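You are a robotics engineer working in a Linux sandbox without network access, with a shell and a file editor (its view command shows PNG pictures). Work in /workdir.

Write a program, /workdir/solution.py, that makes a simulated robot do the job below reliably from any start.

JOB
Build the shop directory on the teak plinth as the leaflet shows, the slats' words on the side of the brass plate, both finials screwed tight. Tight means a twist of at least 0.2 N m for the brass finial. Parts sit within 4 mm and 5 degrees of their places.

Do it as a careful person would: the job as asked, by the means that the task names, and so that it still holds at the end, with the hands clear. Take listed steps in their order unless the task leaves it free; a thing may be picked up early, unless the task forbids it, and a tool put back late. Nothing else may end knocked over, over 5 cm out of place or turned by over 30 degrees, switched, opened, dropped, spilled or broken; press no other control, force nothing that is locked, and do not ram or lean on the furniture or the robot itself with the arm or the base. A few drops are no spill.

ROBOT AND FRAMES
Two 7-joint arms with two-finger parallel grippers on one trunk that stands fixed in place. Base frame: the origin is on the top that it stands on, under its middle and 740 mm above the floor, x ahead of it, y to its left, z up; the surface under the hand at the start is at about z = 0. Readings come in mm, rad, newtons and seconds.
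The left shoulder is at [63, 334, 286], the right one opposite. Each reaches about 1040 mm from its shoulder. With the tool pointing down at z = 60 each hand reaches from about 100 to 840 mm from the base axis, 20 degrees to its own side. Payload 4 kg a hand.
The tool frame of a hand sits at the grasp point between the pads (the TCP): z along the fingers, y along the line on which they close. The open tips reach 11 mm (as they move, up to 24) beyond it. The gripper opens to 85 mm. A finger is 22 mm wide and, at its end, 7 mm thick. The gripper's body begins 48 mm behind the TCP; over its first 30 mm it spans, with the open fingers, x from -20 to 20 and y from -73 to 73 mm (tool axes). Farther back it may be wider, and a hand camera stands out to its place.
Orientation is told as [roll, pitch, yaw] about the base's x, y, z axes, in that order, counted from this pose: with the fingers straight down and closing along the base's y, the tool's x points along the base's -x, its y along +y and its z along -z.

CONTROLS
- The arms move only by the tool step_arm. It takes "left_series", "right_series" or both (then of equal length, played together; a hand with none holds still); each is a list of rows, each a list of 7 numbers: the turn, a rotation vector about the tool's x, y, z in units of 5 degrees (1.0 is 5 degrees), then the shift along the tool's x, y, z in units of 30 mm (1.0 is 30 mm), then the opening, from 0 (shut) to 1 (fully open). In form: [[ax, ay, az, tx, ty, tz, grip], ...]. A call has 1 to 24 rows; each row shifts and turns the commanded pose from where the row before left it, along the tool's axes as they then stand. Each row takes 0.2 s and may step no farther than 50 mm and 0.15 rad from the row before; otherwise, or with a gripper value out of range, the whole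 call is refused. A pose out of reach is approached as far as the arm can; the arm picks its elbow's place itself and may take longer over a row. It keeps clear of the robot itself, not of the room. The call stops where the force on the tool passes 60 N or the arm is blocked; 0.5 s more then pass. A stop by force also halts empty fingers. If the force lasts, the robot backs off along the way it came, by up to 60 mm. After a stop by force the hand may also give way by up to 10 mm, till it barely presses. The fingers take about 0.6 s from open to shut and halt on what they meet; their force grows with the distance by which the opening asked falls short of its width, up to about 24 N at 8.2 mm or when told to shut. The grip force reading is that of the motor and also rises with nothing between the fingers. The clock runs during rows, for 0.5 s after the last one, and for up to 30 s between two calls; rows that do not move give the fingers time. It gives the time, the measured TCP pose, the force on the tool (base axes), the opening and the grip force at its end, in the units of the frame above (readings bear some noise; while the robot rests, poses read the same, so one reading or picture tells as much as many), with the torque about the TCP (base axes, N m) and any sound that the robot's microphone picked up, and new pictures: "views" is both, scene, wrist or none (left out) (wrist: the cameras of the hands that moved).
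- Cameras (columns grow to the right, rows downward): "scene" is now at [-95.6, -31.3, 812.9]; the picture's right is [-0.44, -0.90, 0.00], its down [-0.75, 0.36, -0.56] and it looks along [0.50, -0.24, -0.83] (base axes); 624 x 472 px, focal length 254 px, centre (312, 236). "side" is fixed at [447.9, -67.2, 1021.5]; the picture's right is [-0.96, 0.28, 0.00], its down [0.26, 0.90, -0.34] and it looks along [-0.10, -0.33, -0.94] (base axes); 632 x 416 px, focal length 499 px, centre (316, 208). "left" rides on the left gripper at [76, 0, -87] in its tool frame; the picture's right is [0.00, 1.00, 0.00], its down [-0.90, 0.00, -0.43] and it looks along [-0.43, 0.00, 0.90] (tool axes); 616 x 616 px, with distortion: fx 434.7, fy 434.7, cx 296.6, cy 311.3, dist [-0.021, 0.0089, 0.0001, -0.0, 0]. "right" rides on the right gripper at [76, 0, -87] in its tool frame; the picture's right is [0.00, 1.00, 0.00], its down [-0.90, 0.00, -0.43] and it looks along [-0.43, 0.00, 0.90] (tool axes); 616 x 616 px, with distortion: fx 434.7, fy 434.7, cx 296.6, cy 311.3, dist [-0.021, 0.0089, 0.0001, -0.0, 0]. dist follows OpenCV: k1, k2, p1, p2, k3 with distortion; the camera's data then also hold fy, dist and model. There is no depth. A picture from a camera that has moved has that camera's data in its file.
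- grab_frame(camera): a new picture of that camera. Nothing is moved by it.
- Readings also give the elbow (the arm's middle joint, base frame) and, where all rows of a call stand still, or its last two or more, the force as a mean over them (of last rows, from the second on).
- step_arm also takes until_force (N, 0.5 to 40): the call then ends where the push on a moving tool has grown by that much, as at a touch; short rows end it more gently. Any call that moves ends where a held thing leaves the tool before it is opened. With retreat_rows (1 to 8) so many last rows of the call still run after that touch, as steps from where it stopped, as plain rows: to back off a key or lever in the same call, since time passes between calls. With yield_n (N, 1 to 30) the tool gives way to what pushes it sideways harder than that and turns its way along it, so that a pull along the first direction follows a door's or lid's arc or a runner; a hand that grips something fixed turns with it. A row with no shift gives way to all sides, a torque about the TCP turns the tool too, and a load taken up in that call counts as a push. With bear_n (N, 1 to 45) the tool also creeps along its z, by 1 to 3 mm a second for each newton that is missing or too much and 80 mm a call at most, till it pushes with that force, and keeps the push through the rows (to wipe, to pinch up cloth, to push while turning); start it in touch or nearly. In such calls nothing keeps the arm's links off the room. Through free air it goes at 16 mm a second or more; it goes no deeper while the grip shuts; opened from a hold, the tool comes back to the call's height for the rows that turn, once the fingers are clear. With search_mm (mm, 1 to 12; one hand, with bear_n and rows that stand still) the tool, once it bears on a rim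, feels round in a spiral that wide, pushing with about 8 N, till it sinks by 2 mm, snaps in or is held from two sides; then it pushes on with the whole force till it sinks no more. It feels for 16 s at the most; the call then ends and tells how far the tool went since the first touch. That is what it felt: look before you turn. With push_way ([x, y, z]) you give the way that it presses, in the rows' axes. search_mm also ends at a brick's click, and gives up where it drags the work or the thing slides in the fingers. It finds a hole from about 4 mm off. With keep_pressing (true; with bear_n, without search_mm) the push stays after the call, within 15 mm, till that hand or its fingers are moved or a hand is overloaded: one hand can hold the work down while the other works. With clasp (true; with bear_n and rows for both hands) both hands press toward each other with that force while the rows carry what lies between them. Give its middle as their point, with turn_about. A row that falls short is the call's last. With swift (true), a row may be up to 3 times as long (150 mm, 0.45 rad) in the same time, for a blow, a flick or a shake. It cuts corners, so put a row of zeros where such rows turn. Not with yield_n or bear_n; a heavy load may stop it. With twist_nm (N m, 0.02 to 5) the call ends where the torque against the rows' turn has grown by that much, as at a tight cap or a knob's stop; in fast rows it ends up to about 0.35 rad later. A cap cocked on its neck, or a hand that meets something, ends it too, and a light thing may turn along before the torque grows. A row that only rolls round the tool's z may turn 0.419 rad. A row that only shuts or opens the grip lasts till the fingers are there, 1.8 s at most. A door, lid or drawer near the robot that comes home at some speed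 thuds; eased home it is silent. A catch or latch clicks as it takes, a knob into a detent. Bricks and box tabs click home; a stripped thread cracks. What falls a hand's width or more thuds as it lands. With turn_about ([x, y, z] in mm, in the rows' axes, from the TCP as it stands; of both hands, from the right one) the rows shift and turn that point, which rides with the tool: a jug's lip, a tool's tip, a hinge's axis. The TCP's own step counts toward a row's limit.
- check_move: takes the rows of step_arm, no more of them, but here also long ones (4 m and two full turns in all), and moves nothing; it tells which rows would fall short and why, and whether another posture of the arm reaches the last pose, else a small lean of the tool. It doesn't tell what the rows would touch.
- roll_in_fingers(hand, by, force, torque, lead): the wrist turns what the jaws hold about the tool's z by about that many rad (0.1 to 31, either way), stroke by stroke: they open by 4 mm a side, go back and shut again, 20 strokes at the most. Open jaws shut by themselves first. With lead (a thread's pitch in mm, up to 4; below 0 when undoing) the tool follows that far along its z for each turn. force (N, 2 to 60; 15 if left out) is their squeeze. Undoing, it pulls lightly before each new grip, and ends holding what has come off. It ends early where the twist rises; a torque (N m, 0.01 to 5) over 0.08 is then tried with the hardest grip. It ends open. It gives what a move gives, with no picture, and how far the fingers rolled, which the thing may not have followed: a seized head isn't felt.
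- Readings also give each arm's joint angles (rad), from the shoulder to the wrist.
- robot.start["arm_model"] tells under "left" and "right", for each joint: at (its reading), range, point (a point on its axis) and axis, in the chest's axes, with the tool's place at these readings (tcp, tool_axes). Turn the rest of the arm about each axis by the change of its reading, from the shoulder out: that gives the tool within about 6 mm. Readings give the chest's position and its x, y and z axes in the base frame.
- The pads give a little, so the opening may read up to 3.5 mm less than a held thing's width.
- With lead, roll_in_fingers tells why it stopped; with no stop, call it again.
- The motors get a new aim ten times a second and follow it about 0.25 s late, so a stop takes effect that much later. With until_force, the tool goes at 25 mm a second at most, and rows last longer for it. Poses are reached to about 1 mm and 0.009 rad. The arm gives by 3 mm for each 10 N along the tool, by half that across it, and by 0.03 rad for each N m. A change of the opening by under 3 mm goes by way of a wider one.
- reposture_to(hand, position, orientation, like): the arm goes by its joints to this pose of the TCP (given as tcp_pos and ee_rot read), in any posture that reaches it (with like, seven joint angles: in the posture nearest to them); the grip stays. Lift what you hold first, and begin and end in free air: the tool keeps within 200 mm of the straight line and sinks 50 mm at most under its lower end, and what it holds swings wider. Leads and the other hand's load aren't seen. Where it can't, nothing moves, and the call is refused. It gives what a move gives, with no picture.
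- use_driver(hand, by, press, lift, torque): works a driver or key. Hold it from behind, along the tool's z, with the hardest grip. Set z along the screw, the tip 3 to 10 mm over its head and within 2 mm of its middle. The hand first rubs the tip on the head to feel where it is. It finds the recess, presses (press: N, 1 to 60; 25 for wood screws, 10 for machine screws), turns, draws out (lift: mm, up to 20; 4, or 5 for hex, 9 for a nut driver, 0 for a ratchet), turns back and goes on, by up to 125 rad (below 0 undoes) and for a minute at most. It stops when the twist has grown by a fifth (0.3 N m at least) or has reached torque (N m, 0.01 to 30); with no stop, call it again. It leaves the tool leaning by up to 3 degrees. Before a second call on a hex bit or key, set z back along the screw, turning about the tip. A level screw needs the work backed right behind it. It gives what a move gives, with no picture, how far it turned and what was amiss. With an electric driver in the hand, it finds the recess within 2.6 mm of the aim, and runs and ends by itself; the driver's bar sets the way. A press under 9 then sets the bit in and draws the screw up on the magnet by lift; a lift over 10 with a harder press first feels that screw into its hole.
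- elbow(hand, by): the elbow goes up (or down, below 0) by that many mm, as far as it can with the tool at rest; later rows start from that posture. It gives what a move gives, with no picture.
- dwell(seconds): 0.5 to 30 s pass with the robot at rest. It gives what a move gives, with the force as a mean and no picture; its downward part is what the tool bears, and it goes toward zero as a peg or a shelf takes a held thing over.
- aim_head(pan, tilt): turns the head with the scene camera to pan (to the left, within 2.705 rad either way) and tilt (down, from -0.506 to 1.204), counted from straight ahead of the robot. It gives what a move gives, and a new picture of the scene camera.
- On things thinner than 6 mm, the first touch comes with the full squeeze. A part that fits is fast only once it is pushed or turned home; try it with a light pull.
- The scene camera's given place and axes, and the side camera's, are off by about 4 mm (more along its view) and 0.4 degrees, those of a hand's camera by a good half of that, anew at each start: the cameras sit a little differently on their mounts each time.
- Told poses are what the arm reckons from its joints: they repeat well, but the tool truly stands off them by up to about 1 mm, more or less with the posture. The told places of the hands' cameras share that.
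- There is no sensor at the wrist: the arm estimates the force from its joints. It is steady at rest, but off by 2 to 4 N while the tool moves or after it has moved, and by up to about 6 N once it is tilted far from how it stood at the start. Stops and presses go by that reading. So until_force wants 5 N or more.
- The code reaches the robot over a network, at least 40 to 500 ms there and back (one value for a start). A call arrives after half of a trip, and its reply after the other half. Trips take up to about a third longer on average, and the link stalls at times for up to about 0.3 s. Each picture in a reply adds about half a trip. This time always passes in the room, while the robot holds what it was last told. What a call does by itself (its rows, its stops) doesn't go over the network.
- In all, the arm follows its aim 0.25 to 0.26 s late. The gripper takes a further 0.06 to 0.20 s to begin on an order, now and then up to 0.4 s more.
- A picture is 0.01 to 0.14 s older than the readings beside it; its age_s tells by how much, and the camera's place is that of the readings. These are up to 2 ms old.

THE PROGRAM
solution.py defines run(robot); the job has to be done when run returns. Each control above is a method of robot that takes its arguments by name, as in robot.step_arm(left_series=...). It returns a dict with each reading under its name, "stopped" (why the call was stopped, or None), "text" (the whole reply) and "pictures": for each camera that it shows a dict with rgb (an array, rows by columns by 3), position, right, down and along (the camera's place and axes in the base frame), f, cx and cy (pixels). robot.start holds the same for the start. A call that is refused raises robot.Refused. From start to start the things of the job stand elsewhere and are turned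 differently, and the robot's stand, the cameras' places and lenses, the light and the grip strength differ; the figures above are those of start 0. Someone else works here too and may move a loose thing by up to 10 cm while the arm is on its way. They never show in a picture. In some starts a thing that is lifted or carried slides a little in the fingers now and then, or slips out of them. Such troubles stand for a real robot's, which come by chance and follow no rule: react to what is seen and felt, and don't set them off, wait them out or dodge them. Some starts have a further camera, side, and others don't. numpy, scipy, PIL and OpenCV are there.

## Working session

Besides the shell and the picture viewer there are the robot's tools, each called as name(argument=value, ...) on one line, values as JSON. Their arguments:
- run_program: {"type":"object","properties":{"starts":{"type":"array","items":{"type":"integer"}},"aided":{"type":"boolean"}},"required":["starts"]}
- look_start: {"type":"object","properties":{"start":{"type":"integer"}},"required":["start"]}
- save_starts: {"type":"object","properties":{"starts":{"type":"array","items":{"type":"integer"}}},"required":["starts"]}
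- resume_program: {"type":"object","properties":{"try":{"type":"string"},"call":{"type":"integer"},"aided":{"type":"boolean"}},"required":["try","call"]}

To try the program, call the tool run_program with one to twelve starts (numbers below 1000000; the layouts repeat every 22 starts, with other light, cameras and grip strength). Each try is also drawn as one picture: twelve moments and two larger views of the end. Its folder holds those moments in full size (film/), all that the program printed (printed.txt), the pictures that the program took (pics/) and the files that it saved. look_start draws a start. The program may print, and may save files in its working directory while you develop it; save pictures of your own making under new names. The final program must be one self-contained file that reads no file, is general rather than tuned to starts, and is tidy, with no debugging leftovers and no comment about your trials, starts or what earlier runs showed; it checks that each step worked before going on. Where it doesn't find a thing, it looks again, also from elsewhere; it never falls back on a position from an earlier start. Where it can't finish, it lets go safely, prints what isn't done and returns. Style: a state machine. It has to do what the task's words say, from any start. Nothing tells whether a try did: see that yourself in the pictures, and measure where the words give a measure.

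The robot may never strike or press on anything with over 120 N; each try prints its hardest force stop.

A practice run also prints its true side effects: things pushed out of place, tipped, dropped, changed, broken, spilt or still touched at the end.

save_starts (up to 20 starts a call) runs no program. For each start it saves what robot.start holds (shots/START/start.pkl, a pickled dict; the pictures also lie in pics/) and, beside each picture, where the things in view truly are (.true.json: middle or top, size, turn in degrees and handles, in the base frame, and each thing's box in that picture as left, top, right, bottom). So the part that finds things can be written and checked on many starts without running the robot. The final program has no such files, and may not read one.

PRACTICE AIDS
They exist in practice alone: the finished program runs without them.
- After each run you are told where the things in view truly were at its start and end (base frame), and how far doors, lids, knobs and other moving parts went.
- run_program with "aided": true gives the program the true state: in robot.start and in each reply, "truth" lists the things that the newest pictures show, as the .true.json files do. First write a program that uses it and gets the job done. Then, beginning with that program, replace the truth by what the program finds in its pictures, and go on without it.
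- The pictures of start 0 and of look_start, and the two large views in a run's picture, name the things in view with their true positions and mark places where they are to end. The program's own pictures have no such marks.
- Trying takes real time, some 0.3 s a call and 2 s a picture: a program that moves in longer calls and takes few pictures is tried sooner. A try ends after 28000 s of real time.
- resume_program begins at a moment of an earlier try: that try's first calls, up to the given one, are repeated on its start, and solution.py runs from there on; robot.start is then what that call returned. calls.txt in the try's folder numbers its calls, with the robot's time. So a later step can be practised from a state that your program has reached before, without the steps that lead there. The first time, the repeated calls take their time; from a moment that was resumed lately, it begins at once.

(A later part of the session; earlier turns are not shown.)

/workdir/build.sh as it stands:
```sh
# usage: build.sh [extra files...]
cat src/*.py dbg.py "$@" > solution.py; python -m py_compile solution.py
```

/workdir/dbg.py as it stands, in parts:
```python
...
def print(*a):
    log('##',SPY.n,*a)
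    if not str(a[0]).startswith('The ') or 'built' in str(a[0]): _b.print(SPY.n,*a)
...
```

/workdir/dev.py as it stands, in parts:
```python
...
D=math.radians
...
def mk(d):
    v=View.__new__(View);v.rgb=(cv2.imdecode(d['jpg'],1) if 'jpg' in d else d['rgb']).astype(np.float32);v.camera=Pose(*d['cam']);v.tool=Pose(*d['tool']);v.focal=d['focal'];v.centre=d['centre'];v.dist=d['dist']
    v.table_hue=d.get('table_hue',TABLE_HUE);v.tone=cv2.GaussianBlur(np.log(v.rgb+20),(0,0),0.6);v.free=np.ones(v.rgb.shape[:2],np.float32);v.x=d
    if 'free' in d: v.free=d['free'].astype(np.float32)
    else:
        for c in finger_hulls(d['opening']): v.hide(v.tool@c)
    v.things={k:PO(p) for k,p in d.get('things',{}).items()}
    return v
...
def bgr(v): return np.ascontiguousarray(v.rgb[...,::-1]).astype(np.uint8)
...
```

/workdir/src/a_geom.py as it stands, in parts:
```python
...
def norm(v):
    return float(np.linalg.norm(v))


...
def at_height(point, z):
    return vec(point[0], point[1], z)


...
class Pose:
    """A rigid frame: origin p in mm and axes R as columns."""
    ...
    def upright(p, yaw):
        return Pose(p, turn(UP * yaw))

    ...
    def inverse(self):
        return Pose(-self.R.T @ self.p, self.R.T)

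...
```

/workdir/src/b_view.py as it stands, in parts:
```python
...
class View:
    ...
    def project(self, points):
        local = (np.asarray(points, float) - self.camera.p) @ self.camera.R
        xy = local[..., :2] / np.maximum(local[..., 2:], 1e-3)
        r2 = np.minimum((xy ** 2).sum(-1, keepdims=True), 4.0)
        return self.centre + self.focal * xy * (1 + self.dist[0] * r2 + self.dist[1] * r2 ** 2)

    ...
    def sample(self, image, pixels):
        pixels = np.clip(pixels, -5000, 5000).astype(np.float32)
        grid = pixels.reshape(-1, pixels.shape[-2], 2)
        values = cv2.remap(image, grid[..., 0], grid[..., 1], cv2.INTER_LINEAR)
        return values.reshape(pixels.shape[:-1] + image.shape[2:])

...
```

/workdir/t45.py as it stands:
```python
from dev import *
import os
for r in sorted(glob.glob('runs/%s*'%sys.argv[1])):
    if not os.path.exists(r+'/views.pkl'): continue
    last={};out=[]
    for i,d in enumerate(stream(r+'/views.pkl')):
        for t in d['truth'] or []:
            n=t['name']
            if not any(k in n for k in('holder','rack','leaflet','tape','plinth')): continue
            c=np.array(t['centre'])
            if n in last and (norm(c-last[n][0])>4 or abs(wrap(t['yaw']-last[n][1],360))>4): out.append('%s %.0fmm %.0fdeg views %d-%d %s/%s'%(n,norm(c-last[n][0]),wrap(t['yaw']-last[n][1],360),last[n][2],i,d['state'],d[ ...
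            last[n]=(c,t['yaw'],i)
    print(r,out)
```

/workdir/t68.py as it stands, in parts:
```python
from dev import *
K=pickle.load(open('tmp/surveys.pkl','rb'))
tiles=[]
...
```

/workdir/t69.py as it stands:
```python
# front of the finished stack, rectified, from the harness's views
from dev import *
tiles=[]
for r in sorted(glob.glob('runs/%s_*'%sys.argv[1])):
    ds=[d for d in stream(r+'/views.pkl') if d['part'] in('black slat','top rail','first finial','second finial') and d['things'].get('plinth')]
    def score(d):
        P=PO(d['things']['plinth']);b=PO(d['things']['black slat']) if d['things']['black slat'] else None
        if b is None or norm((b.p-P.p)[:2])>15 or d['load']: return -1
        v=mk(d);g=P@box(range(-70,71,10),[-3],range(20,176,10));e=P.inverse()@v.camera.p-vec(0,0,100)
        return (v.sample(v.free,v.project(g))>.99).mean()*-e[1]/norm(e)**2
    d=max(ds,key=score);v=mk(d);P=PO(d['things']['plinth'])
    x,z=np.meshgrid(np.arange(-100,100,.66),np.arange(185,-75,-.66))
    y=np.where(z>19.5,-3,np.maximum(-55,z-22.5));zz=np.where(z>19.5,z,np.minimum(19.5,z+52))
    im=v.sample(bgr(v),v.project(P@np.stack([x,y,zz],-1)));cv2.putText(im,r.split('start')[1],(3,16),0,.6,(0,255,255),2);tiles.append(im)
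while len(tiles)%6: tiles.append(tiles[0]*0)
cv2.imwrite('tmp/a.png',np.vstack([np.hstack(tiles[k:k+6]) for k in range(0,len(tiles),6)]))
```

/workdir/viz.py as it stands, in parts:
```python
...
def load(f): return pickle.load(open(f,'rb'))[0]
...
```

View /workdir/tmp/a.png

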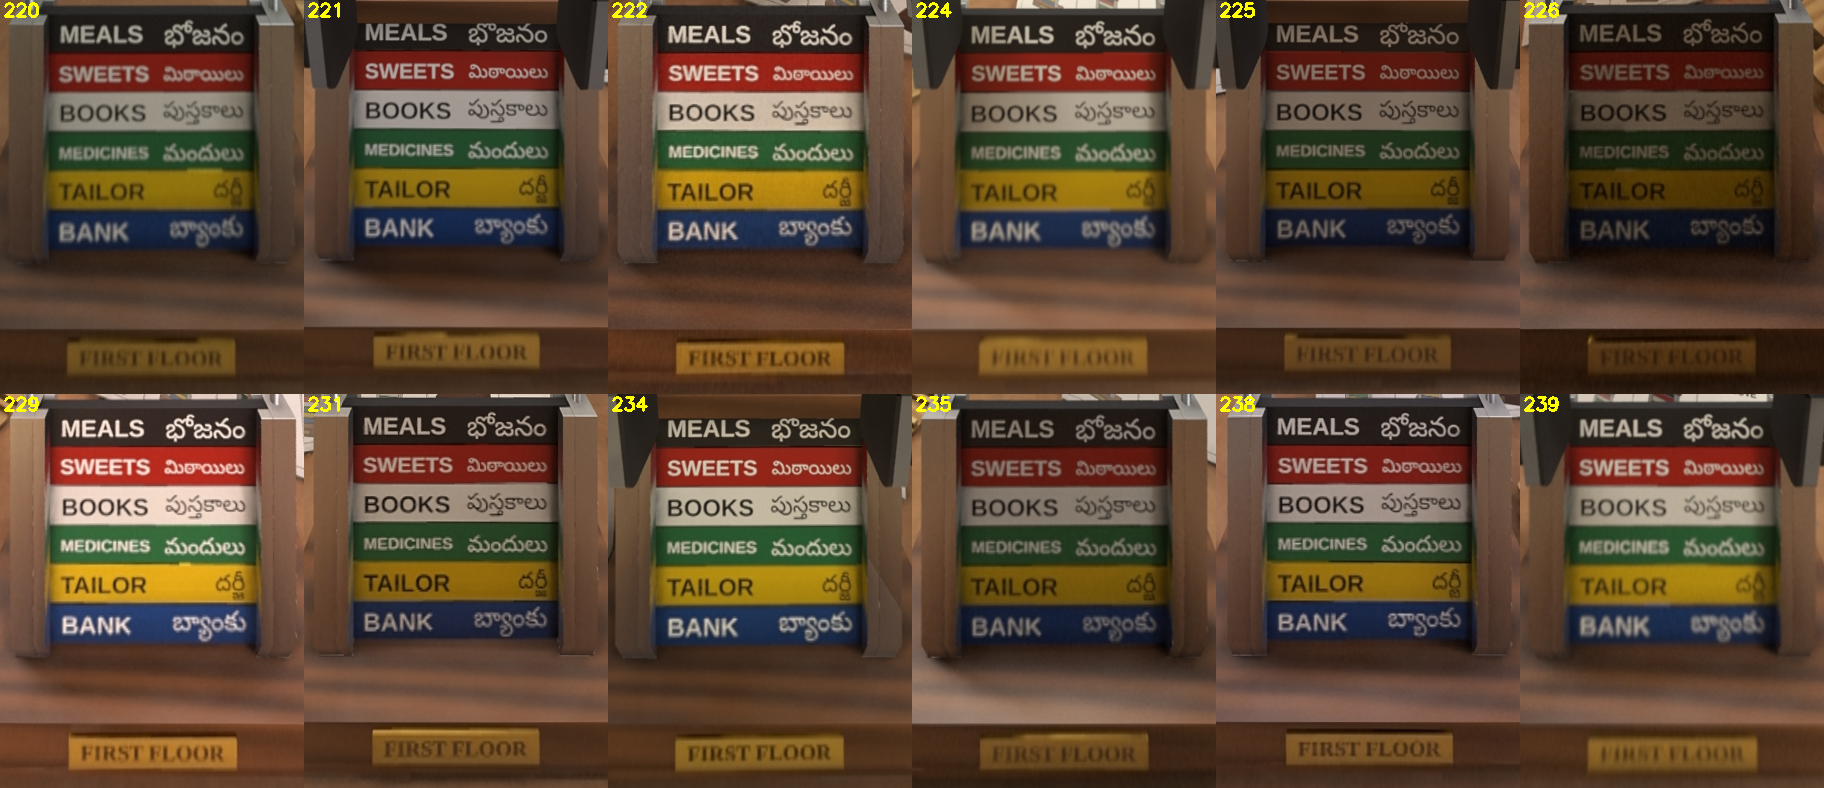

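```bash
cd /workdir; cat > t70.py <<'E'
from dev import *
K=pickle.load(open('tmp/surveys.pkl','rb'));tiles=[];seen=set()
for s,ds in K.items():
    if s%22 in seen and s not in(221,234,235): continue
    seen.add(s%22)
    t=[t for d in ds for t in d['truth'] if 'leaflet' in t['name']][0];P=Pose.upright(at_height(t['centre'],0),D(t['yaw']))
    x,z=np.meshgrid(np.arange(-20,215,.8),np.arange(175,-5,-.8));g=P@np.stack([x,-96*(1-z/265),z],-1)
    vs=[mk(d) for d in ds[:6]];v=max(vs,key=lambda v:v.sample(v.free,v.project(g)).mean()*-(P.inverse()@v.camera.p)[1]/norm(v.camera.p-P.p)**2)
    im=v.sample(bgr(v),v.project(g));cv2.putText(im,str(s),(3,16),0,.6,(0,0,255),2);tiles.append(im)
while len(tiles)%6: tiles.append(tiles[0]*0)
print(sorted(seen))
cv2.imwrite('tmp/a.png',np.vstack([np.hstack(tiles[k:k+6]) for k in range(0,len(tiles),6)]))
E
python t70.py
```

```text
[0, 1, 2, 3, 4, 5, 6, 7, 8, 9, 10, 11, 12, 13, 14, 15, 16, 17, 18, 19, 20, 21]
```

View /workdir/tmp/a.png

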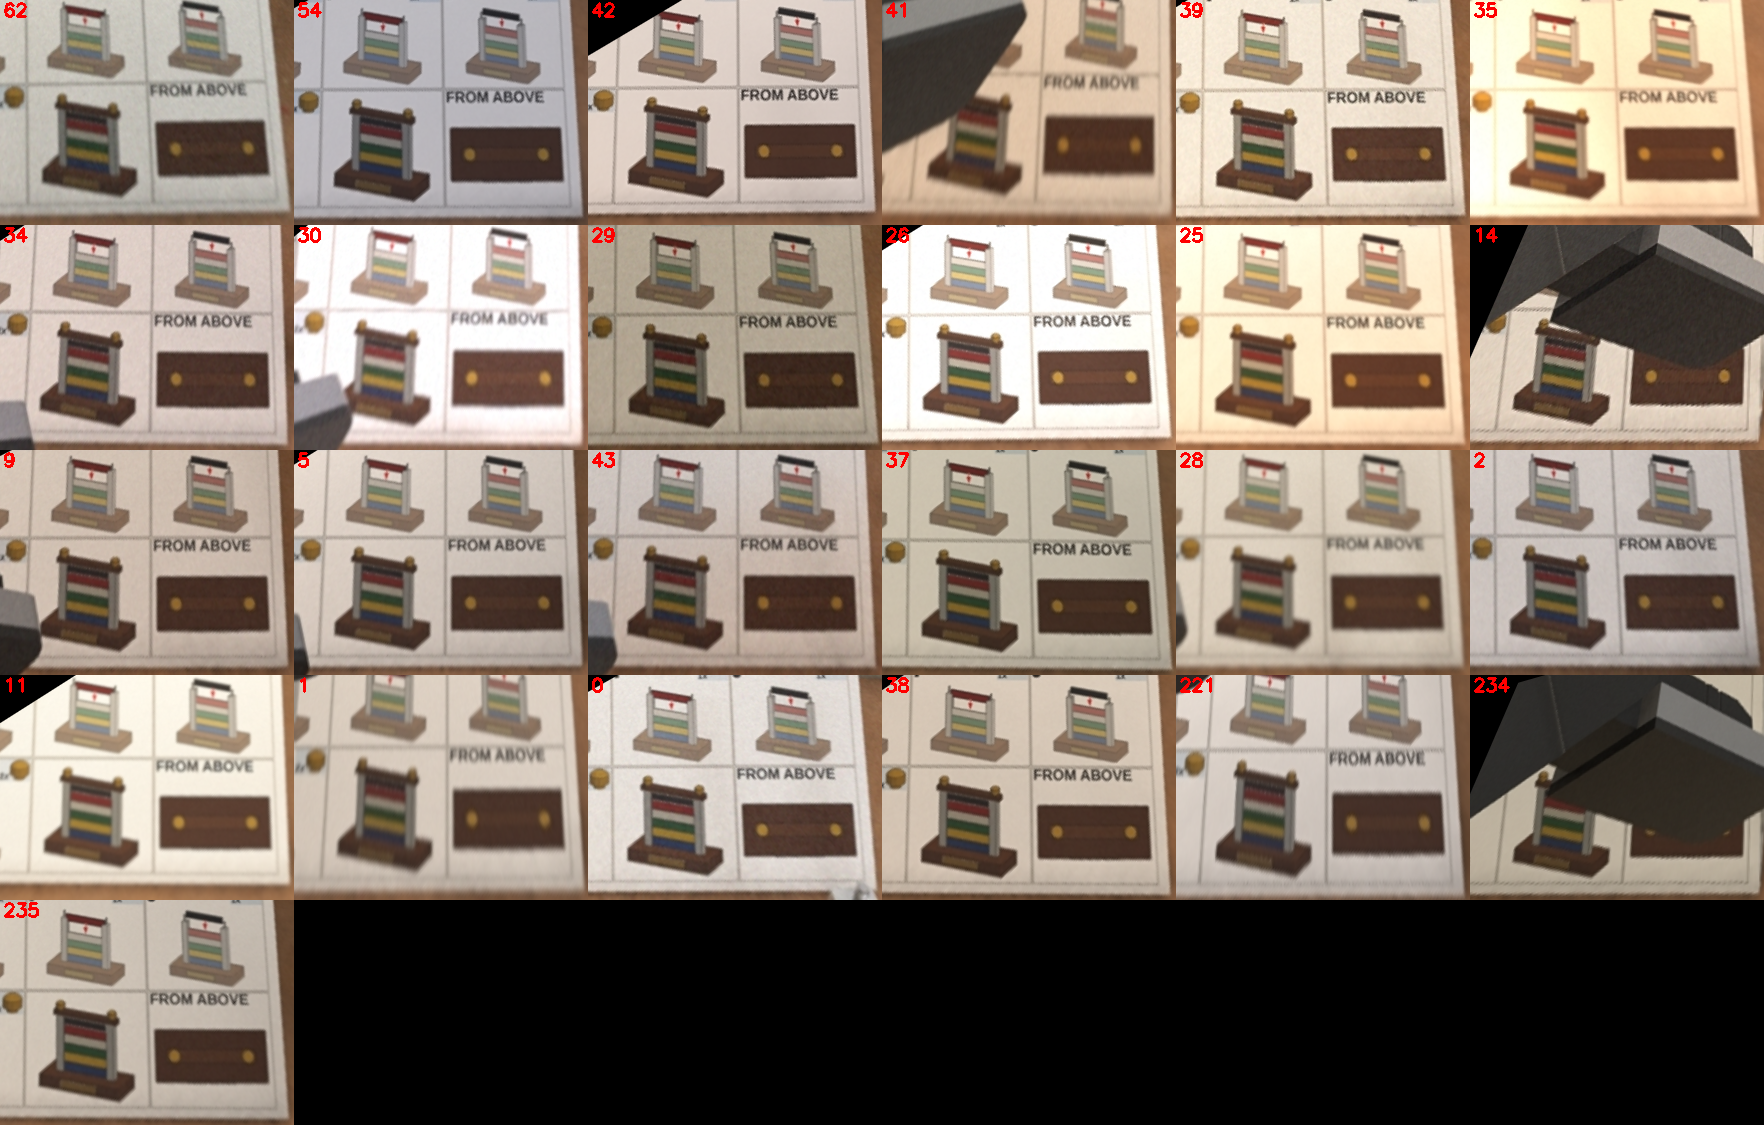

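```bash
cd /workdir && rm -rf old/src_029 && cp -r src old/src_029 && sh build.sh
```

```text
(no output)
```

run_program(starts=[443,444,447,448,449,450,452,453,456,457,460,461], aided=true)

```text
start 443: the program ran to its end; ended at 1496 s after 752 calls; force stops 0; side effects: none; picture: runs/029_start443/film.png
truly, at the start (base frame, mm): teak plinth middle [315.0, -387.0, 20.0], turned -43.0 degrees; top rail middle [383.0, -616.0, 7.0], turned -41.0 degrees; grooved post middle [542.0, -515.0, 112.0], turned -26.0 degrees; grooved post middle [614.0, -550.0, 112.0], turned -26.0 degrees; name slat middle [65.0, -139.0, 21.0], turned -39.0 degrees; name slat middle [12.0, -204.0, 21.0], turned -39.0 degrees; name slat middle [145.0, -42.0, 21.0], turned -39.0 degrees; name slat middle [92.0, -107.0, 21.0], turned -39.0 degrees; name slat middle [39.0, -172.0, 21.0], turned -39.0 degrees; name slat middle [119.0, -74.0, 21.0], turned -39.0 degrees; brass finial middle [452.0, -549.0, 12.0], turned -59.0 degrees; brass finial middle [503.0, -606.0, 12.0], turned -67.0 degrees; post holder middle [578.0, -532.0, 16.0], turned -26.0 degrees; directory leaflet middle [595.0, -202.0, 133.0], turned -49.0 degrees
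truly, at the end (base frame, mm): teak plinth middle [315.0, -387.0, 20.0], turned -43.0 degrees; top rail middle [315.0, -387.0, 203.0], turned -43.0 degrees; grooved post middle [258.0, -333.0, 115.0], turned -44.0 degrees; grooved post middle [373.0, -441.0, 115.0], turned 136.0 degrees; name slat middle [315.0, -387.0, 52.0], turned -43.0 degrees; name slat middle [316.0, -387.0, 78.0], turned -43.0 degrees; name slat middle [315.0, -387.0, 104.0], turned -43.0 degrees; name slat middle [315.0, -387.0, 130.0], turned -43.0 degrees; name slat middle [315.0, -387.0, 156.0], turned -43.0 degrees; name slat middle [315.0, -387.0, 182.0], turned -43.0 degrees; brass finial middle [256.0, -331.0, 222.0], turned 50.0 degrees; brass finial middle [375.0, -443.0, 222.0], turned 23.0 degrees; post holder middle [578.0, -532.0, 16.0], turned -26.0 degrees
752 The directory is built.

start 444: the program ran to its end; ended at 1459 s after 659 calls; force stops 0; side effects: none; picture: runs/029_start444/film.png
truly, at the start (base frame, mm): teak plinth middle [370.0, -356.0, 20.0], turned -28.0 degrees; top rail middle [324.0, -618.0, 7.0], turned -42.0 degrees; grooved post middle [601.0, -539.0, 112.0], turned -27.0 degrees; grooved post middle [673.0, -576.0, 112.0], turned -27.0 degrees; name slat middle [154.0, -131.0, 21.0], turned -81.0 degrees; name slat middle [71.0, -145.0, 21.0], turned -81.0 degrees; name slat middle [278.0, -111.0, 21.0], turned -81.0 degrees; name slat middle [195.0, -124.0, 21.0], turned -81.0 degrees; name slat middle [113.0, -138.0, 21.0], turned -81.0 degrees; name slat middle [237.0, -117.0, 21.0], turned -81.0 degrees; brass finial middle [505.0, -500.0, 12.0], turned -54.0 degrees; brass finial middle [470.0, -543.0,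 12.0], turned -17.0 degrees; post holder middle [637.0, -558.0, 16.0], turned -27.0 degrees; directory leaflet middle [628.0, -174.0, 133.0], turned -47.0 degrees
truly, at the end (base frame, mm): teak plinth middle [370.0, -356.0, 20.0], turned -28.0 degrees; top rail middle [369.0, -356.0, 203.0], turned -28.0 degrees; grooved post middle [301.0, -319.0, 115.0], turned -28.0 degrees; grooved post middle [440.0, -393.0, 115.0], turned 151.0 degrees; name slat middle [370.0, -356.0, 52.0], turned -28.0 degrees; name slat middle [370.0, -356.0, 78.0], turned -28.0 degrees; name slat middle [370.0, -356.0, 104.0], turned -28.0 degrees; name slat middle [370.0, -356.0, 130.0], turned -28.0 degrees; name slat middle [370.0, -356.0, 156.0], turned -28.0 degrees; name slat middle [370.0, -356.0, 182.0], turned -28.0 degrees; brass finial middle [298.0, -318.0, 222.0], turned 54.0 degrees; brass finial middle [443.0, -394.0, 222.0], turned 72.0 degrees
659 The directory is built.

start 447: the program ran to its end; ended at 1623 s after 841 calls; force stops 0; side effects: none; picture: runs/029_start447/film.png
truly, at the start (base frame, mm): teak plinth middle [387.0, -417.0, 20.0], turned -40.0 degrees; top rail middle [467.0, -657.0, 7.0], turned -42.0 degrees; grooved post middle [631.0, -566.0, 112.0], turned -47.0 degrees; grooved post middle [685.0, -624.0, 112.0], turned -47.0 degrees; name slat middle [82.0, -122.0, 21.0], turned -43.0 degrees; name slat middle [24.0, -184.0, 21.0], turned -43.0 degrees; name slat middle [168.0, -30.0, 21.0], turned -43.0 degrees; name slat middle [111.0, -92.0, 21.0], turned -43.0 degrees; name slat middle [53.0, -153.0, 21.0], turned -43.0 degrees; name slat middle [139.0, -61.0, 21.0], turned -43.0 degrees; brass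 finial middle [349.0, -561.0, 12.0], turned -42.0 degrees; brass finial middle [587.0, -508.0, 12.0], turned -41.0 degrees; directory leaflet middle [597.0, -234.0, 133.0], turned -49.0 degrees; post holder middle [658.0, -595.0, 16.0], turned -47.0 degrees
truly, at the end (base frame, mm): teak plinth middle [387.0, -417.0, 20.0], turned -40.0 degrees; top rail middle [387.0, -416.0, 203.0], turned -39.0 degrees; grooved post middle [327.0, -366.0, 115.0], turned -40.0 degrees; grooved post middle [448.0, -467.0, 115.0], turned 139.0 degrees; name slat middle [387.0, -416.0, 52.0], turned -40.0 degrees; name slat middle [387.0, -417.0, 78.0], turned -40.0 degrees; name slat middle [388.0, -417.0, 104.0], turned -39.0 degrees; name slat middle [387.0, -416.0, 130.0], turned -39.0 degrees; name slat middle [387.0, -416.0, 156.0], turned -39.0 degrees; name slat middle [387.0, -417.0, 182.0], turned -39.0 degrees; brass finial middle [451.0, -469.0, 222.0], turned 59.0 degrees; brass finial middle [325.0, -364.0, 222.0], turned 62.0 degrees
159 Trouble: the blue slat slipped out of the fingers.
269 Trouble: the blue slat slipped out of the fingers.
841 The directory is built.

start 448: the program ran to its end; ended at 1351 s after 679 calls; force stops 0; side effects: none; picture: runs/029_start448/film.png
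truly, at the start (base frame, mm): teak plinth middle [354.0, -377.0, 20.0], turned -38.0 degrees; top rail middle [413.0, -608.0, 7.0], turned -34.0 degrees; grooved post middle [595.0, -533.0, 112.0], turned -62.0 degrees; grooved post middle [633.0, -603.0, 112.0], turned -62.0 degrees; name slat middle [147.0, -94.0, 21.0], turned -39.0 degrees; name slat middle [94.0, -159.0, 21.0], turned -39.0 degrees; name slat middle [227.0, 4.0, 21.0], turned -39.0 degrees; name slat middle [174.0, -61.0, 21.0], turned -39.0 degrees; name slat middle [121.0, -126.0, 21.0], turned -39.0 degrees; name slat middle [200.0, -29.0, 21.0], turned -39.0 degrees; brass finial middle [469.0, -527.0, 12.0], turned -26.0 degrees; brass finial middle [543.0, -630.0, 12.0], turned -65.0 degrees; directory leaflet middle [518.0, -173.0, 133.0], turned -60.0 degrees; post holder middle [614.0, -568.0, 16.0], turned -62.0 degrees
truly, at the end (base frame, mm): teak plinth middle [354.0, -377.0, 20.0], turned -38.0 degrees; top rail middle [354.0, -376.0, 203.0], turned -38.0 degrees; grooved post middle [292.0, -328.0, 115.0], turned -38.0 degrees; grooved post middle [416.0, -425.0, 115.0], turned 141.0 degrees; name slat middle [354.0, -376.0, 52.0], turned -38.0 degrees; name slat middle [354.0, -377.0, 78.0], turned -38.0 degrees; name slat middle [354.0, -376.0, 104.0], turned -38.0 degrees; name slat middle [354.0, -377.0, 130.0], turned -38.0 degrees; name slat middle [354.0, -377.0, 156.0], turned -38.0 degrees; name slat middle [354.0, -376.0, 182.0], turned -38.0 degrees; brass finial middle [290.0, -326.0, 222.0], turned 87.0 degrees; brass finial middle [419.0, -427.0, 222.0], turned 33.0 degrees; post holder middle [614.0, -568.0, 16.0], turned -62.0 degrees
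187 Trouble: the yellow slat slipped out of the fingers.
679 The directory is built.

start 449: the program ran to its end; ended at 1485 s after 766 calls; force stops 0; side effects: none; picture: runs/029_start449/film.png
truly, at the start (base frame, mm): teak plinth middle [315.0, -363.0, 20.0], turned -16.0 degrees; top rail middle [509.0, -632.0, 7.0], turned -32.0 degrees; grooved post middle [604.0, -456.0, 112.0], turned -73.0 degrees; grooved post middle [628.0, -532.0, 112.0], turned -73.0 degrees; name slat middle [163.0, -67.0, 21.0], turned -39.0 degrees; name slat middle [110.0, -132.0, 21.0], turned -39.0 degrees; name slat middle [243.0, 30.0, 21.0], turned -39.0 degrees; name slat middle [190.0, -35.0, 21.0], turned -39.0 degrees; name slat middle [137.0, -100.0, 21.0], turned -39.0 degrees; name slat middle [217.0, -2.0, 21.0], turned -39.0 degrees; brass finial middle [363.0, -567.0, 12.0], turned -39.0 degrees; brass finial middle [600.0, -616.0, 12.0], turned -38.0 degrees; directory leaflet middle [498.0, -162.0, 133.0], turned -40.0 degrees; post holder middle [616.0, -494.0, 16.0], turned -73.0 degrees
truly, at the end (base frame, mm): teak plinth middle [316.0, -363.0, 20.0], turned -16.0 degrees; top rail middle [315.0, -363.0, 203.0], turned -16.0 degrees; grooved post middle [240.0, -341.0, 115.0], turned -17.0 degrees; grooved post middle [392.0, -385.0, 115.0], turned 163.0 degrees; name slat middle [316.0, -363.0, 52.0], turned -16.0 degrees; name slat middle [316.0, -363.0, 78.0], turned -16.0 degrees; name slat middle [316.0, -363.0, 104.0], turned -16.0 degrees; name slat middle [315.0, -363.0, 130.0], turned -16.0 degrees; name slat middle [315.0, -363.0, 156.0], turned -16.0 degrees; name slat middle [315.0, -363.0, 182.0],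 turned -16.0 degrees; brass finial middle [395.0, -386.0, 222.0], turned 79.0 degrees; brass finial middle [237.0, -340.0, 222.0], turned 51.0 degrees
766 The directory is built.

start 450: the program ran to its end; ended at 1420 s after 655 calls; force stops 0; side effects: none; picture: runs/029_start450/film.png
truly, at the start (base frame, mm): teak plinth middle [369.0, -368.0, 20.0], turned -55.0 degrees; top rail middle [430.0, -602.0, 7.0], turned -38.0 degrees; grooved post middle [625.0, -490.0, 112.0], turned -30.0 degrees; grooved post middle [694.0, -530.0, 112.0], turned -30.0 degrees; name slat middle [178.0, -99.0, 21.0], turned -38.0 degrees; name slat middle [126.0, -165.0, 21.0], turned -38.0 degrees; name slat middle [256.0, 1.0, 21.0], turned -38.0 degrees; name slat middle [204.0, -65.0, 21.0], turned -38.0 degrees; name slat middle [152.0, -132.0, 21.0], turned -38.0 degrees; name slat middle [230.0, -32.0, 21.0], turned -38.0 degrees; brass finial middle [526.0, -547.0, 12.0], turned -8.0 degrees; brass finial middle [605.0, -578.0, 12.0], turned -69.0 degrees; post holder middle [659.0, -510.0, 16.0], turned -30.0 degrees; directory leaflet middle [557.0, -171.0, 133.0], turned -44.0 degrees; slat holder middle [191.0, -82.0, 9.0], turned -38.0 degrees
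truly, at the end (base frame, mm): teak plinth middle [369.0, -368.0, 20.0], turned -55.0 degrees; top rail middle [369.0, -367.0, 203.0], turned -55.0 degrees; grooved post middle [324.0, -303.0, 115.0], turned -55.0 degrees; grooved post middle [414.0, -433.0, 115.0], turned 124.0 degrees; name slat middle [369.0, -368.0, 52.0], turned -55.0 degrees; name slat middle [369.0, -368.0, 78.0], turned -55.0 degrees; name slat middle [369.0, -368.0, 104.0], turned -55.0 degrees; name slat middle [369.0, -368.0, 130.0], turned -55.0 degrees; name slat middle [369.0, -368.0, 156.0], turned -55.0 degrees; name slat middle [369.0, -368.0, 182.0], turned -55.0 degrees; brass finial middle [416.0, -435.0, 222.0], turned 72.0 degrees; brass finial middle [322.0, -301.0, 222.0], turned 72.0 degrees
655 The directory is built.

start 452: the program ran to its end; ended at 1395 s after 706 calls; force stops 0; side effects: none; picture: runs/029_start452/film.png
truly, at the start (base frame, mm): teak plinth middle [323.0, -392.0, 20.0], turned -72.0 degrees; top rail middle [505.0, -678.0, 7.0], turned -51.0 degrees; grooved post middle [672.0, -452.0, 112.0], turned -65.0 degrees; grooved post middle [706.0, -525.0, 112.0], turned -65.0 degrees; name slat middle [107.0, -110.0, 21.0], turned -39.0 degrees; name slat middle [53.0, -175.0, 21.0], turned -39.0 degrees; name slat middle [187.0, -13.0, 21.0], turned -39.0 degrees; name slat middle [133.0, -78.0, 21.0], turned -39.0 degrees; name slat middle [80.0, -143.0, 21.0], turned -39.0 degrees; name slat middle [160.0, -45.0, 21.0], turned -39.0 degrees; brass finial middle [489.0, -464.0, 12.0], turned -30.0 degrees; brass finial middle [545.0, -498.0, 12.0], turned -15.0 degrees; directory leaflet middle [517.0, -160.0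, 133.0], turned -48.0 degrees; post holder middle [689.0, -489.0, 16.0], turned -65.0 degrees
truly, at the end (base frame, mm): teak plinth middle [323.0, -392.0, 20.0], turned -72.0 degrees; top rail middle [323.0, -391.0, 203.0], turned -72.0 degrees; grooved post middle [299.0, -317.0, 115.0], turned -72.0 degrees; grooved post middle [347.0, -467.0, 115.0], turned 107.0 degrees; name slat middle [323.0, -392.0, 52.0], turned -72.0 degrees; name slat middle [323.0, -392.0, 78.0], turned -72.0 degrees; name slat middle [323.0, -392.0, 104.0], turned -72.0 degrees; name slat middle [323.0, -392.0, 130.0], turned -72.0 degrees; name slat middle [323.0, -392.0, 156.0], turned -72.0 degrees; name slat middle [323.0, -392.0, 182.0], turned -72.0 degrees; brass finial middle [298.0, -314.0, 222.0], turned 75.0 degrees; brass finial middle [348.0, -470.0, 222.0], turned 55.0 degrees
706 The directory is built.

start 453: the program ran to its end; ended at 1501 s after 643 calls; force stops 0; side effects: none; picture: runs/029_start453/film.png
truly, at the start (base frame, mm): teak plinth middle [359.0, -393.0, 20.0], turned -38.0 degrees; top rail middle [476.0, -646.0, 7.0], turned -34.0 degrees; grooved post middle [643.0, -514.0, 112.0], turned -30.0 degrees; grooved post middle [712.0, -554.0, 112.0], turned -30.0 degrees; name slat middle [171.0, -95.0, 21.0], turned -12.0 degrees; name slat middle [153.0, -177.0, 21.0], turned -12.0 degrees; name slat middle [197.0, 28.0, 21.0], turned -12.0 degrees; name slat middle [180.0, -54.0, 21.0], turned -12.0 degrees; name slat middle [162.0, -136.0, 21.0], turned -12.0 degrees; name slat middle [189.0, -13.0, 21.0], turned -12.0 degrees; brass finial middle [545.0, -555.0, 12.0], turned -18.0 degrees; brass finial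 middle [620.0, -623.0, 12.0], turned -33.0 degrees; directory leaflet middle [607.0, -194.0, 133.0], turned -41.0 degrees; post holder middle [677.0, -534.0, 16.0], turned -30.0 degrees
truly, at the end (base frame, mm): teak plinth middle [359.0, -393.0, 20.0], turned -38.0 degrees; top rail middle [359.0, -392.0, 203.0], turned -37.0 degrees; grooved post middle [297.0, -344.0, 115.0], turned -38.0 degrees; grooved post middle [422.0, -441.0, 115.0], turned 141.0 degrees; name slat middle [359.0, -393.0, 52.0], turned -38.0 degrees; name slat middle [359.0, -393.0, 78.0], turned -38.0 degrees; name slat middle [359.0, -393.0, 104.0], turned -37.0 degrees; name slat middle [360.0, -393.0, 130.0], turned -37.0 degrees; name slat middle [360.0, -393.0, 156.0], turned -38.0 degrees; name slat middle [360.0, -392.0, 182.0], turned -38.0 degrees; brass finial middle [294.0, -343.0, 222.0], turned 90.0 degrees; brass finial middle [424.0, -443.0, 222.0], turned 64.0 degrees
643 The directory is built.

start 456: the program ran to its end; ended at 1513 s after 638 calls; force stops 0; side effects: none; picture: runs/029_start456/film.png
truly, at the start (base frame, mm): teak plinth middle [358.0, -370.0, 20.0], turned -32.0 degrees; top rail middle [354.0, -659.0, 7.0], turned -50.0 degrees; grooved post middle [553.0, -457.0, 112.0], turned -17.0 degrees; grooved post middle [630.0, -480.0, 112.0], turned -17.0 degrees; name slat middle [162.0, -67.0, 21.0], turned -33.0 degrees; name slat middle [115.0, -137.0, 21.0], turned -33.0 degrees; name slat middle [231.0, 38.0, 21.0], turned -33.0 degrees; name slat middle [185.0, -32.0, 21.0], turned -33.0 degrees; name slat middle [139.0, -102.0, 21.0], turned -33.0 degrees; name slat middle [208.0, 3.0, 21.0], turned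 -33.0 degrees; brass finial middle [491.0, -520.0, 12.0], turned -68.0 degrees; brass finial middle [496.0, -606.0, 12.0], turned -59.0 degrees; post holder middle [592.0, -468.0, 16.0], turned -17.0 degrees; directory leaflet middle [614.0, -182.0, 133.0], turned -51.0 degrees
truly, at the end (base frame, mm): teak plinth middle [358.0, -370.0, 20.0], turned -32.0 degrees; top rail middle [358.0, -369.0, 203.0], turned -32.0 degrees; grooved post middle [291.0, -327.0, 115.0], turned -33.0 degrees; grooved post middle [425.0, -412.0, 115.0], turned 147.0 degrees; name slat middle [358.0, -370.0, 52.0], turned -32.0 degrees; name slat middle [358.0, -370.0, 78.0], turned -32.0 degrees; name slat middle [358.0, -369.0, 104.0], turned -32.0 degrees; name slat middle [358.0, -369.0, 130.0], turned -32.0 degrees; name slat middle [358.0, -369.0, 156.0], turned -32.0 degrees; name slat middle [358.0, -369.0, 182.0], turned -32.0 degrees; brass finial middle [427.0, -413.0, 222.0], turned 9.0 degrees; brass finial middle [289.0, -326.0, 222.0], turned 31.0 degrees
638 The directory is built.

start 457: the program ran to its end; ended at 1515 s after 702 calls; force stops 0; side effects: none; picture: runs/029_start457/film.png
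truly, at the start (base frame, mm): teak plinth middle [389.0, -372.0, 20.0], turned -13.0 degrees; top rail middle [347.0, -623.0, 7.0], turned -50.0 degrees; grooved post middle [627.0, -448.0, 112.0], turned -75.0 degrees; grooved post middle [649.0, -525.0, 112.0], turned -75.0 degrees; name slat middle [150.0, -98.0, 21.0], turned -31.0 degrees; name slat middle [107.0, -170.0, 21.0], turned -31.0 degrees; name slat middle [214.0, 10.0, 21.0], turned -31.0 degrees; name slat middle [171.0, -62.0, 21.0], turned -31.0 degrees; name slat middle [128.0, -134.0, 21.0], turned -31.0 degrees; name slat middle [193.0, -26.0, 21.0], turned -31.0 degrees; brass finial middle [523.0, -528.0, 12.0], turned -11.0 degrees; brass finial middle [614.0, -641.0, 12.0], turned -71.0 degrees; directory leaflet middle [611.0, -179.0, 133.0], turned -46.0 degrees; post holder middle [638.0, -487.0, 16.0], turned -75.0 degrees
truly, at the end (base frame, mm): teak plinth middle [389.0, -372.0, 20.0], turned -13.0 degrees; top rail middle [388.0, -371.0, 203.0], turned -13.0 degrees; grooved post middle [312.0, -354.0, 115.0], turned -14.0 degrees; grooved post middle [466.0, -389.0, 115.0], turned 166.0 degrees; name slat middle [389.0, -371.0, 52.0], turned -13.0 degrees; name slat middle [389.0, -371.0, 78.0], turned -13.0 degrees; name slat middle [389.0, -371.0, 104.0], turned -13.0 degrees; name slat middle [389.0, -371.0, 130.0], turned -13.0 degrees; name slat middle [389.0, -371.0, 156.0], turned -13.0 degrees; name slat middle [389.0, -371.0, 182.0], turned -13.0 degrees; brass finial middle [469.0, -390.0, 222.0], turned 90.0 degrees; brass finial middle [309.0, -353.0, 222.0], turned 52.0 degrees
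296 Trouble: the green slat is no longer where it was.
702 The directory is built.

start 460: the program ran to its end; ended at 1340 s after 641 calls; force stops 0; side effects: none; picture: runs/029_start460/film.png
truly, at the start (base frame, mm): teak plinth middle [313.0, -387.0, 20.0], turned -37.0 degrees; top rail middle [458.0, -648.0, 7.0], turned -53.0 degrees; grooved post middle [518.0, -475.0, 112.0], turned -44.0 degrees; grooved post middle [576.0, -530.0, 112.0], turned -44.0 degrees; name slat middle [180.0, -142.0, 21.0], turned -11.0 degrees; name slat middle [164.0, -224.0, 21.0], turned -11.0 degrees; name slat middle [206.0, -18.0, 21.0], turned -11.0 degrees; name slat middle [189.0, -100.0, 21.0], turned -11.0 degrees; name slat middle [172.0, -183.0, 21.0], turned -11.0 degrees; name slat middle [197.0, -59.0, 21.0], turned -11.0 degrees; brass finial middle [493.0, -582.0, 12.0], turned -71.0 degrees; brass finial middle [530.0, -633.0, 12.0], turned -50.0 degrees; post holder middle [547.0, -503.0, 16.0], turned -44.0 degrees; directory leaflet middle [562.0, -139.0, 133.0], turned -45.0 degrees; slat holder middle [185.0, -121.0, 9.0], turned -11.0 degrees
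truly, at the end (base frame, mm): teak plinth middle [313.0, -387.0, 20.0], turned -37.0 degrees; top rail middle [313.0, -386.0, 203.0], turned -37.0 degrees; grooved post middle [250.0, -339.0, 115.0], turned -37.0 degrees; grooved post middle [376.0, -434.0, 115.0], turned 142.0 degrees; name slat middle [313.0, -387.0, 52.0], turned -37.0 degrees; name slat middle [313.0, -387.0, 78.0], turned -37.0 degrees; name slat middle [313.0, -387.0, 104.0], turned -37.0 degrees; name slat middle [313.0, -387.0, 130.0], turned -37.0 degrees; name slat middle [313.0, -387.0, 156.0], turned -37.0 degrees; name slat middle [313.0, -387.0, 182.0], turned -37.0 degrees; brass finial middle [248.0, -338.0, 222.0], turned 56.0 degrees; brass finial middle [379.0, -436.0, 222.0], turned 28.0 degrees; post holder middle [547.0, -503.0, 16.0], turned -44.0 degrees
641 The directory is built.

start 461: the program ran to its end; ended at 1325 s after 664 calls; force stops 0; side effects: none; picture: runs/029_start461/film.png
truly, at the start (base frame, mm): teak plinth middle [326.0, -346.0, 20.0], turned -42.0 degrees; top rail middle [387.0, -637.0, 7.0], turned -48.0 degrees; grooved post middle [529.0, -462.0, 112.0], turned -40.0 degrees; grooved post middle [590.0, -513.0, 112.0], turned -40.0 degrees; name slat middle [127.0, -106.0, 21.0], turned -37.0 degrees; name slat middle [77.0, -174.0, 21.0], turned -37.0 degrees; name slat middle [202.0, -5.0, 21.0], turned -37.0 degrees; name slat middle [152.0, -73.0, 21.0], turned -37.0 degrees; name slat middle [102.0, -140.0, 21.0], turned -37.0 degrees; name slat middle [177.0, -39.0, 21.0], turned -37.0 degrees; brass finial middle [452.0, -552.0, 12.0], turned -44.0 degrees; brass finial middle [510.0, -613.0, 12.0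], turned -39.0 degrees; directory leaflet middle [515.0, -175.0, 133.0], turned -43.0 degrees; post holder middle [560.0, -487.0, 16.0], turned -40.0 degrees
truly, at the end (base frame, mm): teak plinth middle [326.0, -346.0, 20.0], turned -42.0 degrees; top rail middle [325.0, -345.0, 203.0], turned -42.0 degrees; grooved post middle [268.0, -292.0, 115.0], turned -43.0 degrees; grooved post middle [385.0, -399.0, 115.0], turned 137.0 degrees; name slat middle [326.0, -345.0, 52.0], turned -42.0 degrees; name slat middle [326.0, -346.0, 78.0], turned -42.0 degrees; name slat middle [326.0, -346.0, 104.0], turned -42.0 degrees; name slat middle [326.0, -345.0, 130.0], turned -42.0 degrees; name slat middle [326.0, -345.0, 156.0], turned -42.0 degrees; name slat middle [326.0, -345.0, 182.0], turned -42.0 degrees; brass finial middle [387.0, -401.0, 222.0], turned 59.0 degrees; brass finial middle [266.0, -290.0, 222.0], turned 80.0 degrees; post holder middle [560.0, -487.0, 16.0], turned -40.0 degrees
664 The directory is built.
```

```bash
cd /workdir; diff -r src old/src_029 && echo same; for r in runs/029*; do echo $r back $(grep -c "DRAW BACK" $r/log.txt) afresh $(grep -c AFRESH $r/log.txt) no $(grep -c "^   no " $r/log.txt) trouble $(grep -c Trouble $r/log.txt) survey $(grep -c SURVEY $r/log.txt) refused $(grep -c REFUSED $r/log.txt) $(tail -1 $r/log.txt); done; python t45.py '029*'; grep "leant on" runs/029*/log.txt | cut -c1-200; grep -h "TEXT" runs/029*/log.txt | sed 's/^   TEXT [0-9]* //; s/[0-9.]\+/N/g' | cut -c1-130 | sort | uniq -c | sort -rn | head -30; python t69.py 029
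```

```text
same
runs/029_start443 back 0 afresh 0 no 12 trouble 0 survey 1 refused 0 END call 752 t 1496.3 cpu 27.955163628
runs/029_start444 back 0 afresh 0 no 0 trouble 0 survey 1 refused 0 END call 659 t 1459.1 cpu 25.798167185
runs/029_start447 back 0 afresh 0 no 3 trouble 2 survey 2 refused 0 END call 841 t 1622.8 cpu 37.358036564
runs/029_start448 back 0 afresh 0 no 0 trouble 1 survey 1 refused 0 END call 679 t 1350.8 cpu 27.051743529
runs/029_start449 back 0 afresh 0 no 0 trouble 0 survey 1 refused 0 END call 766 t 1485.0 cpu 29.530902274
runs/029_start450 back 0 afresh 0 no 0 trouble 0 survey 1 refused 0 END call 655 t 1420.2 cpu 25.735359572
runs/029_start452 back 0 afresh 0 no 0 trouble 0 survey 1 refused 0 END call 706 t 1395.4 cpu 27.524289225
runs/029_start453 back 0 afresh 0 no 0 trouble 0 survey 1 refused 0 END call 643 t 1500.4 cpu 27.064733417
runs/029_start456 back 0 afresh 0 no 0 trouble 0 survey 1 refused 0 END call 638 t 1512.7 cpu 23.670792815
runs/029_start457 back 0 afresh 0 no 0 trouble 1 survey 1 refused 0 END call 702 t 1515.2 cpu 27.446765576
runs/029_start460 back 0 afresh 0 no 0 trouble 0 survey 1 refused 0 END call 641 t 1340.0 cpu 25.996037655
runs/029_start461 back 0 afresh 0 no 0 trouble 0 survey 1 refused 0 END call 664 t 1324.9 cpu 25.906513108
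runs/029_start443 []
runs/029_start444 []
runs/029_start447 []
runs/029_start448 []
runs/029_start449 []
runs/029_start450 []
runs/029_start452 []
runs/029_start453 []
runs/029_start456 []
runs/029_start457 []
runs/029_start460 []
runs/029_start461 []
    354 right hand out of reach, approached as far as the arm can: row N
    264 strokes: N
    264 fingers rolled: N
     24 stopped: the twist at the wrist rose to the torque asked for
```

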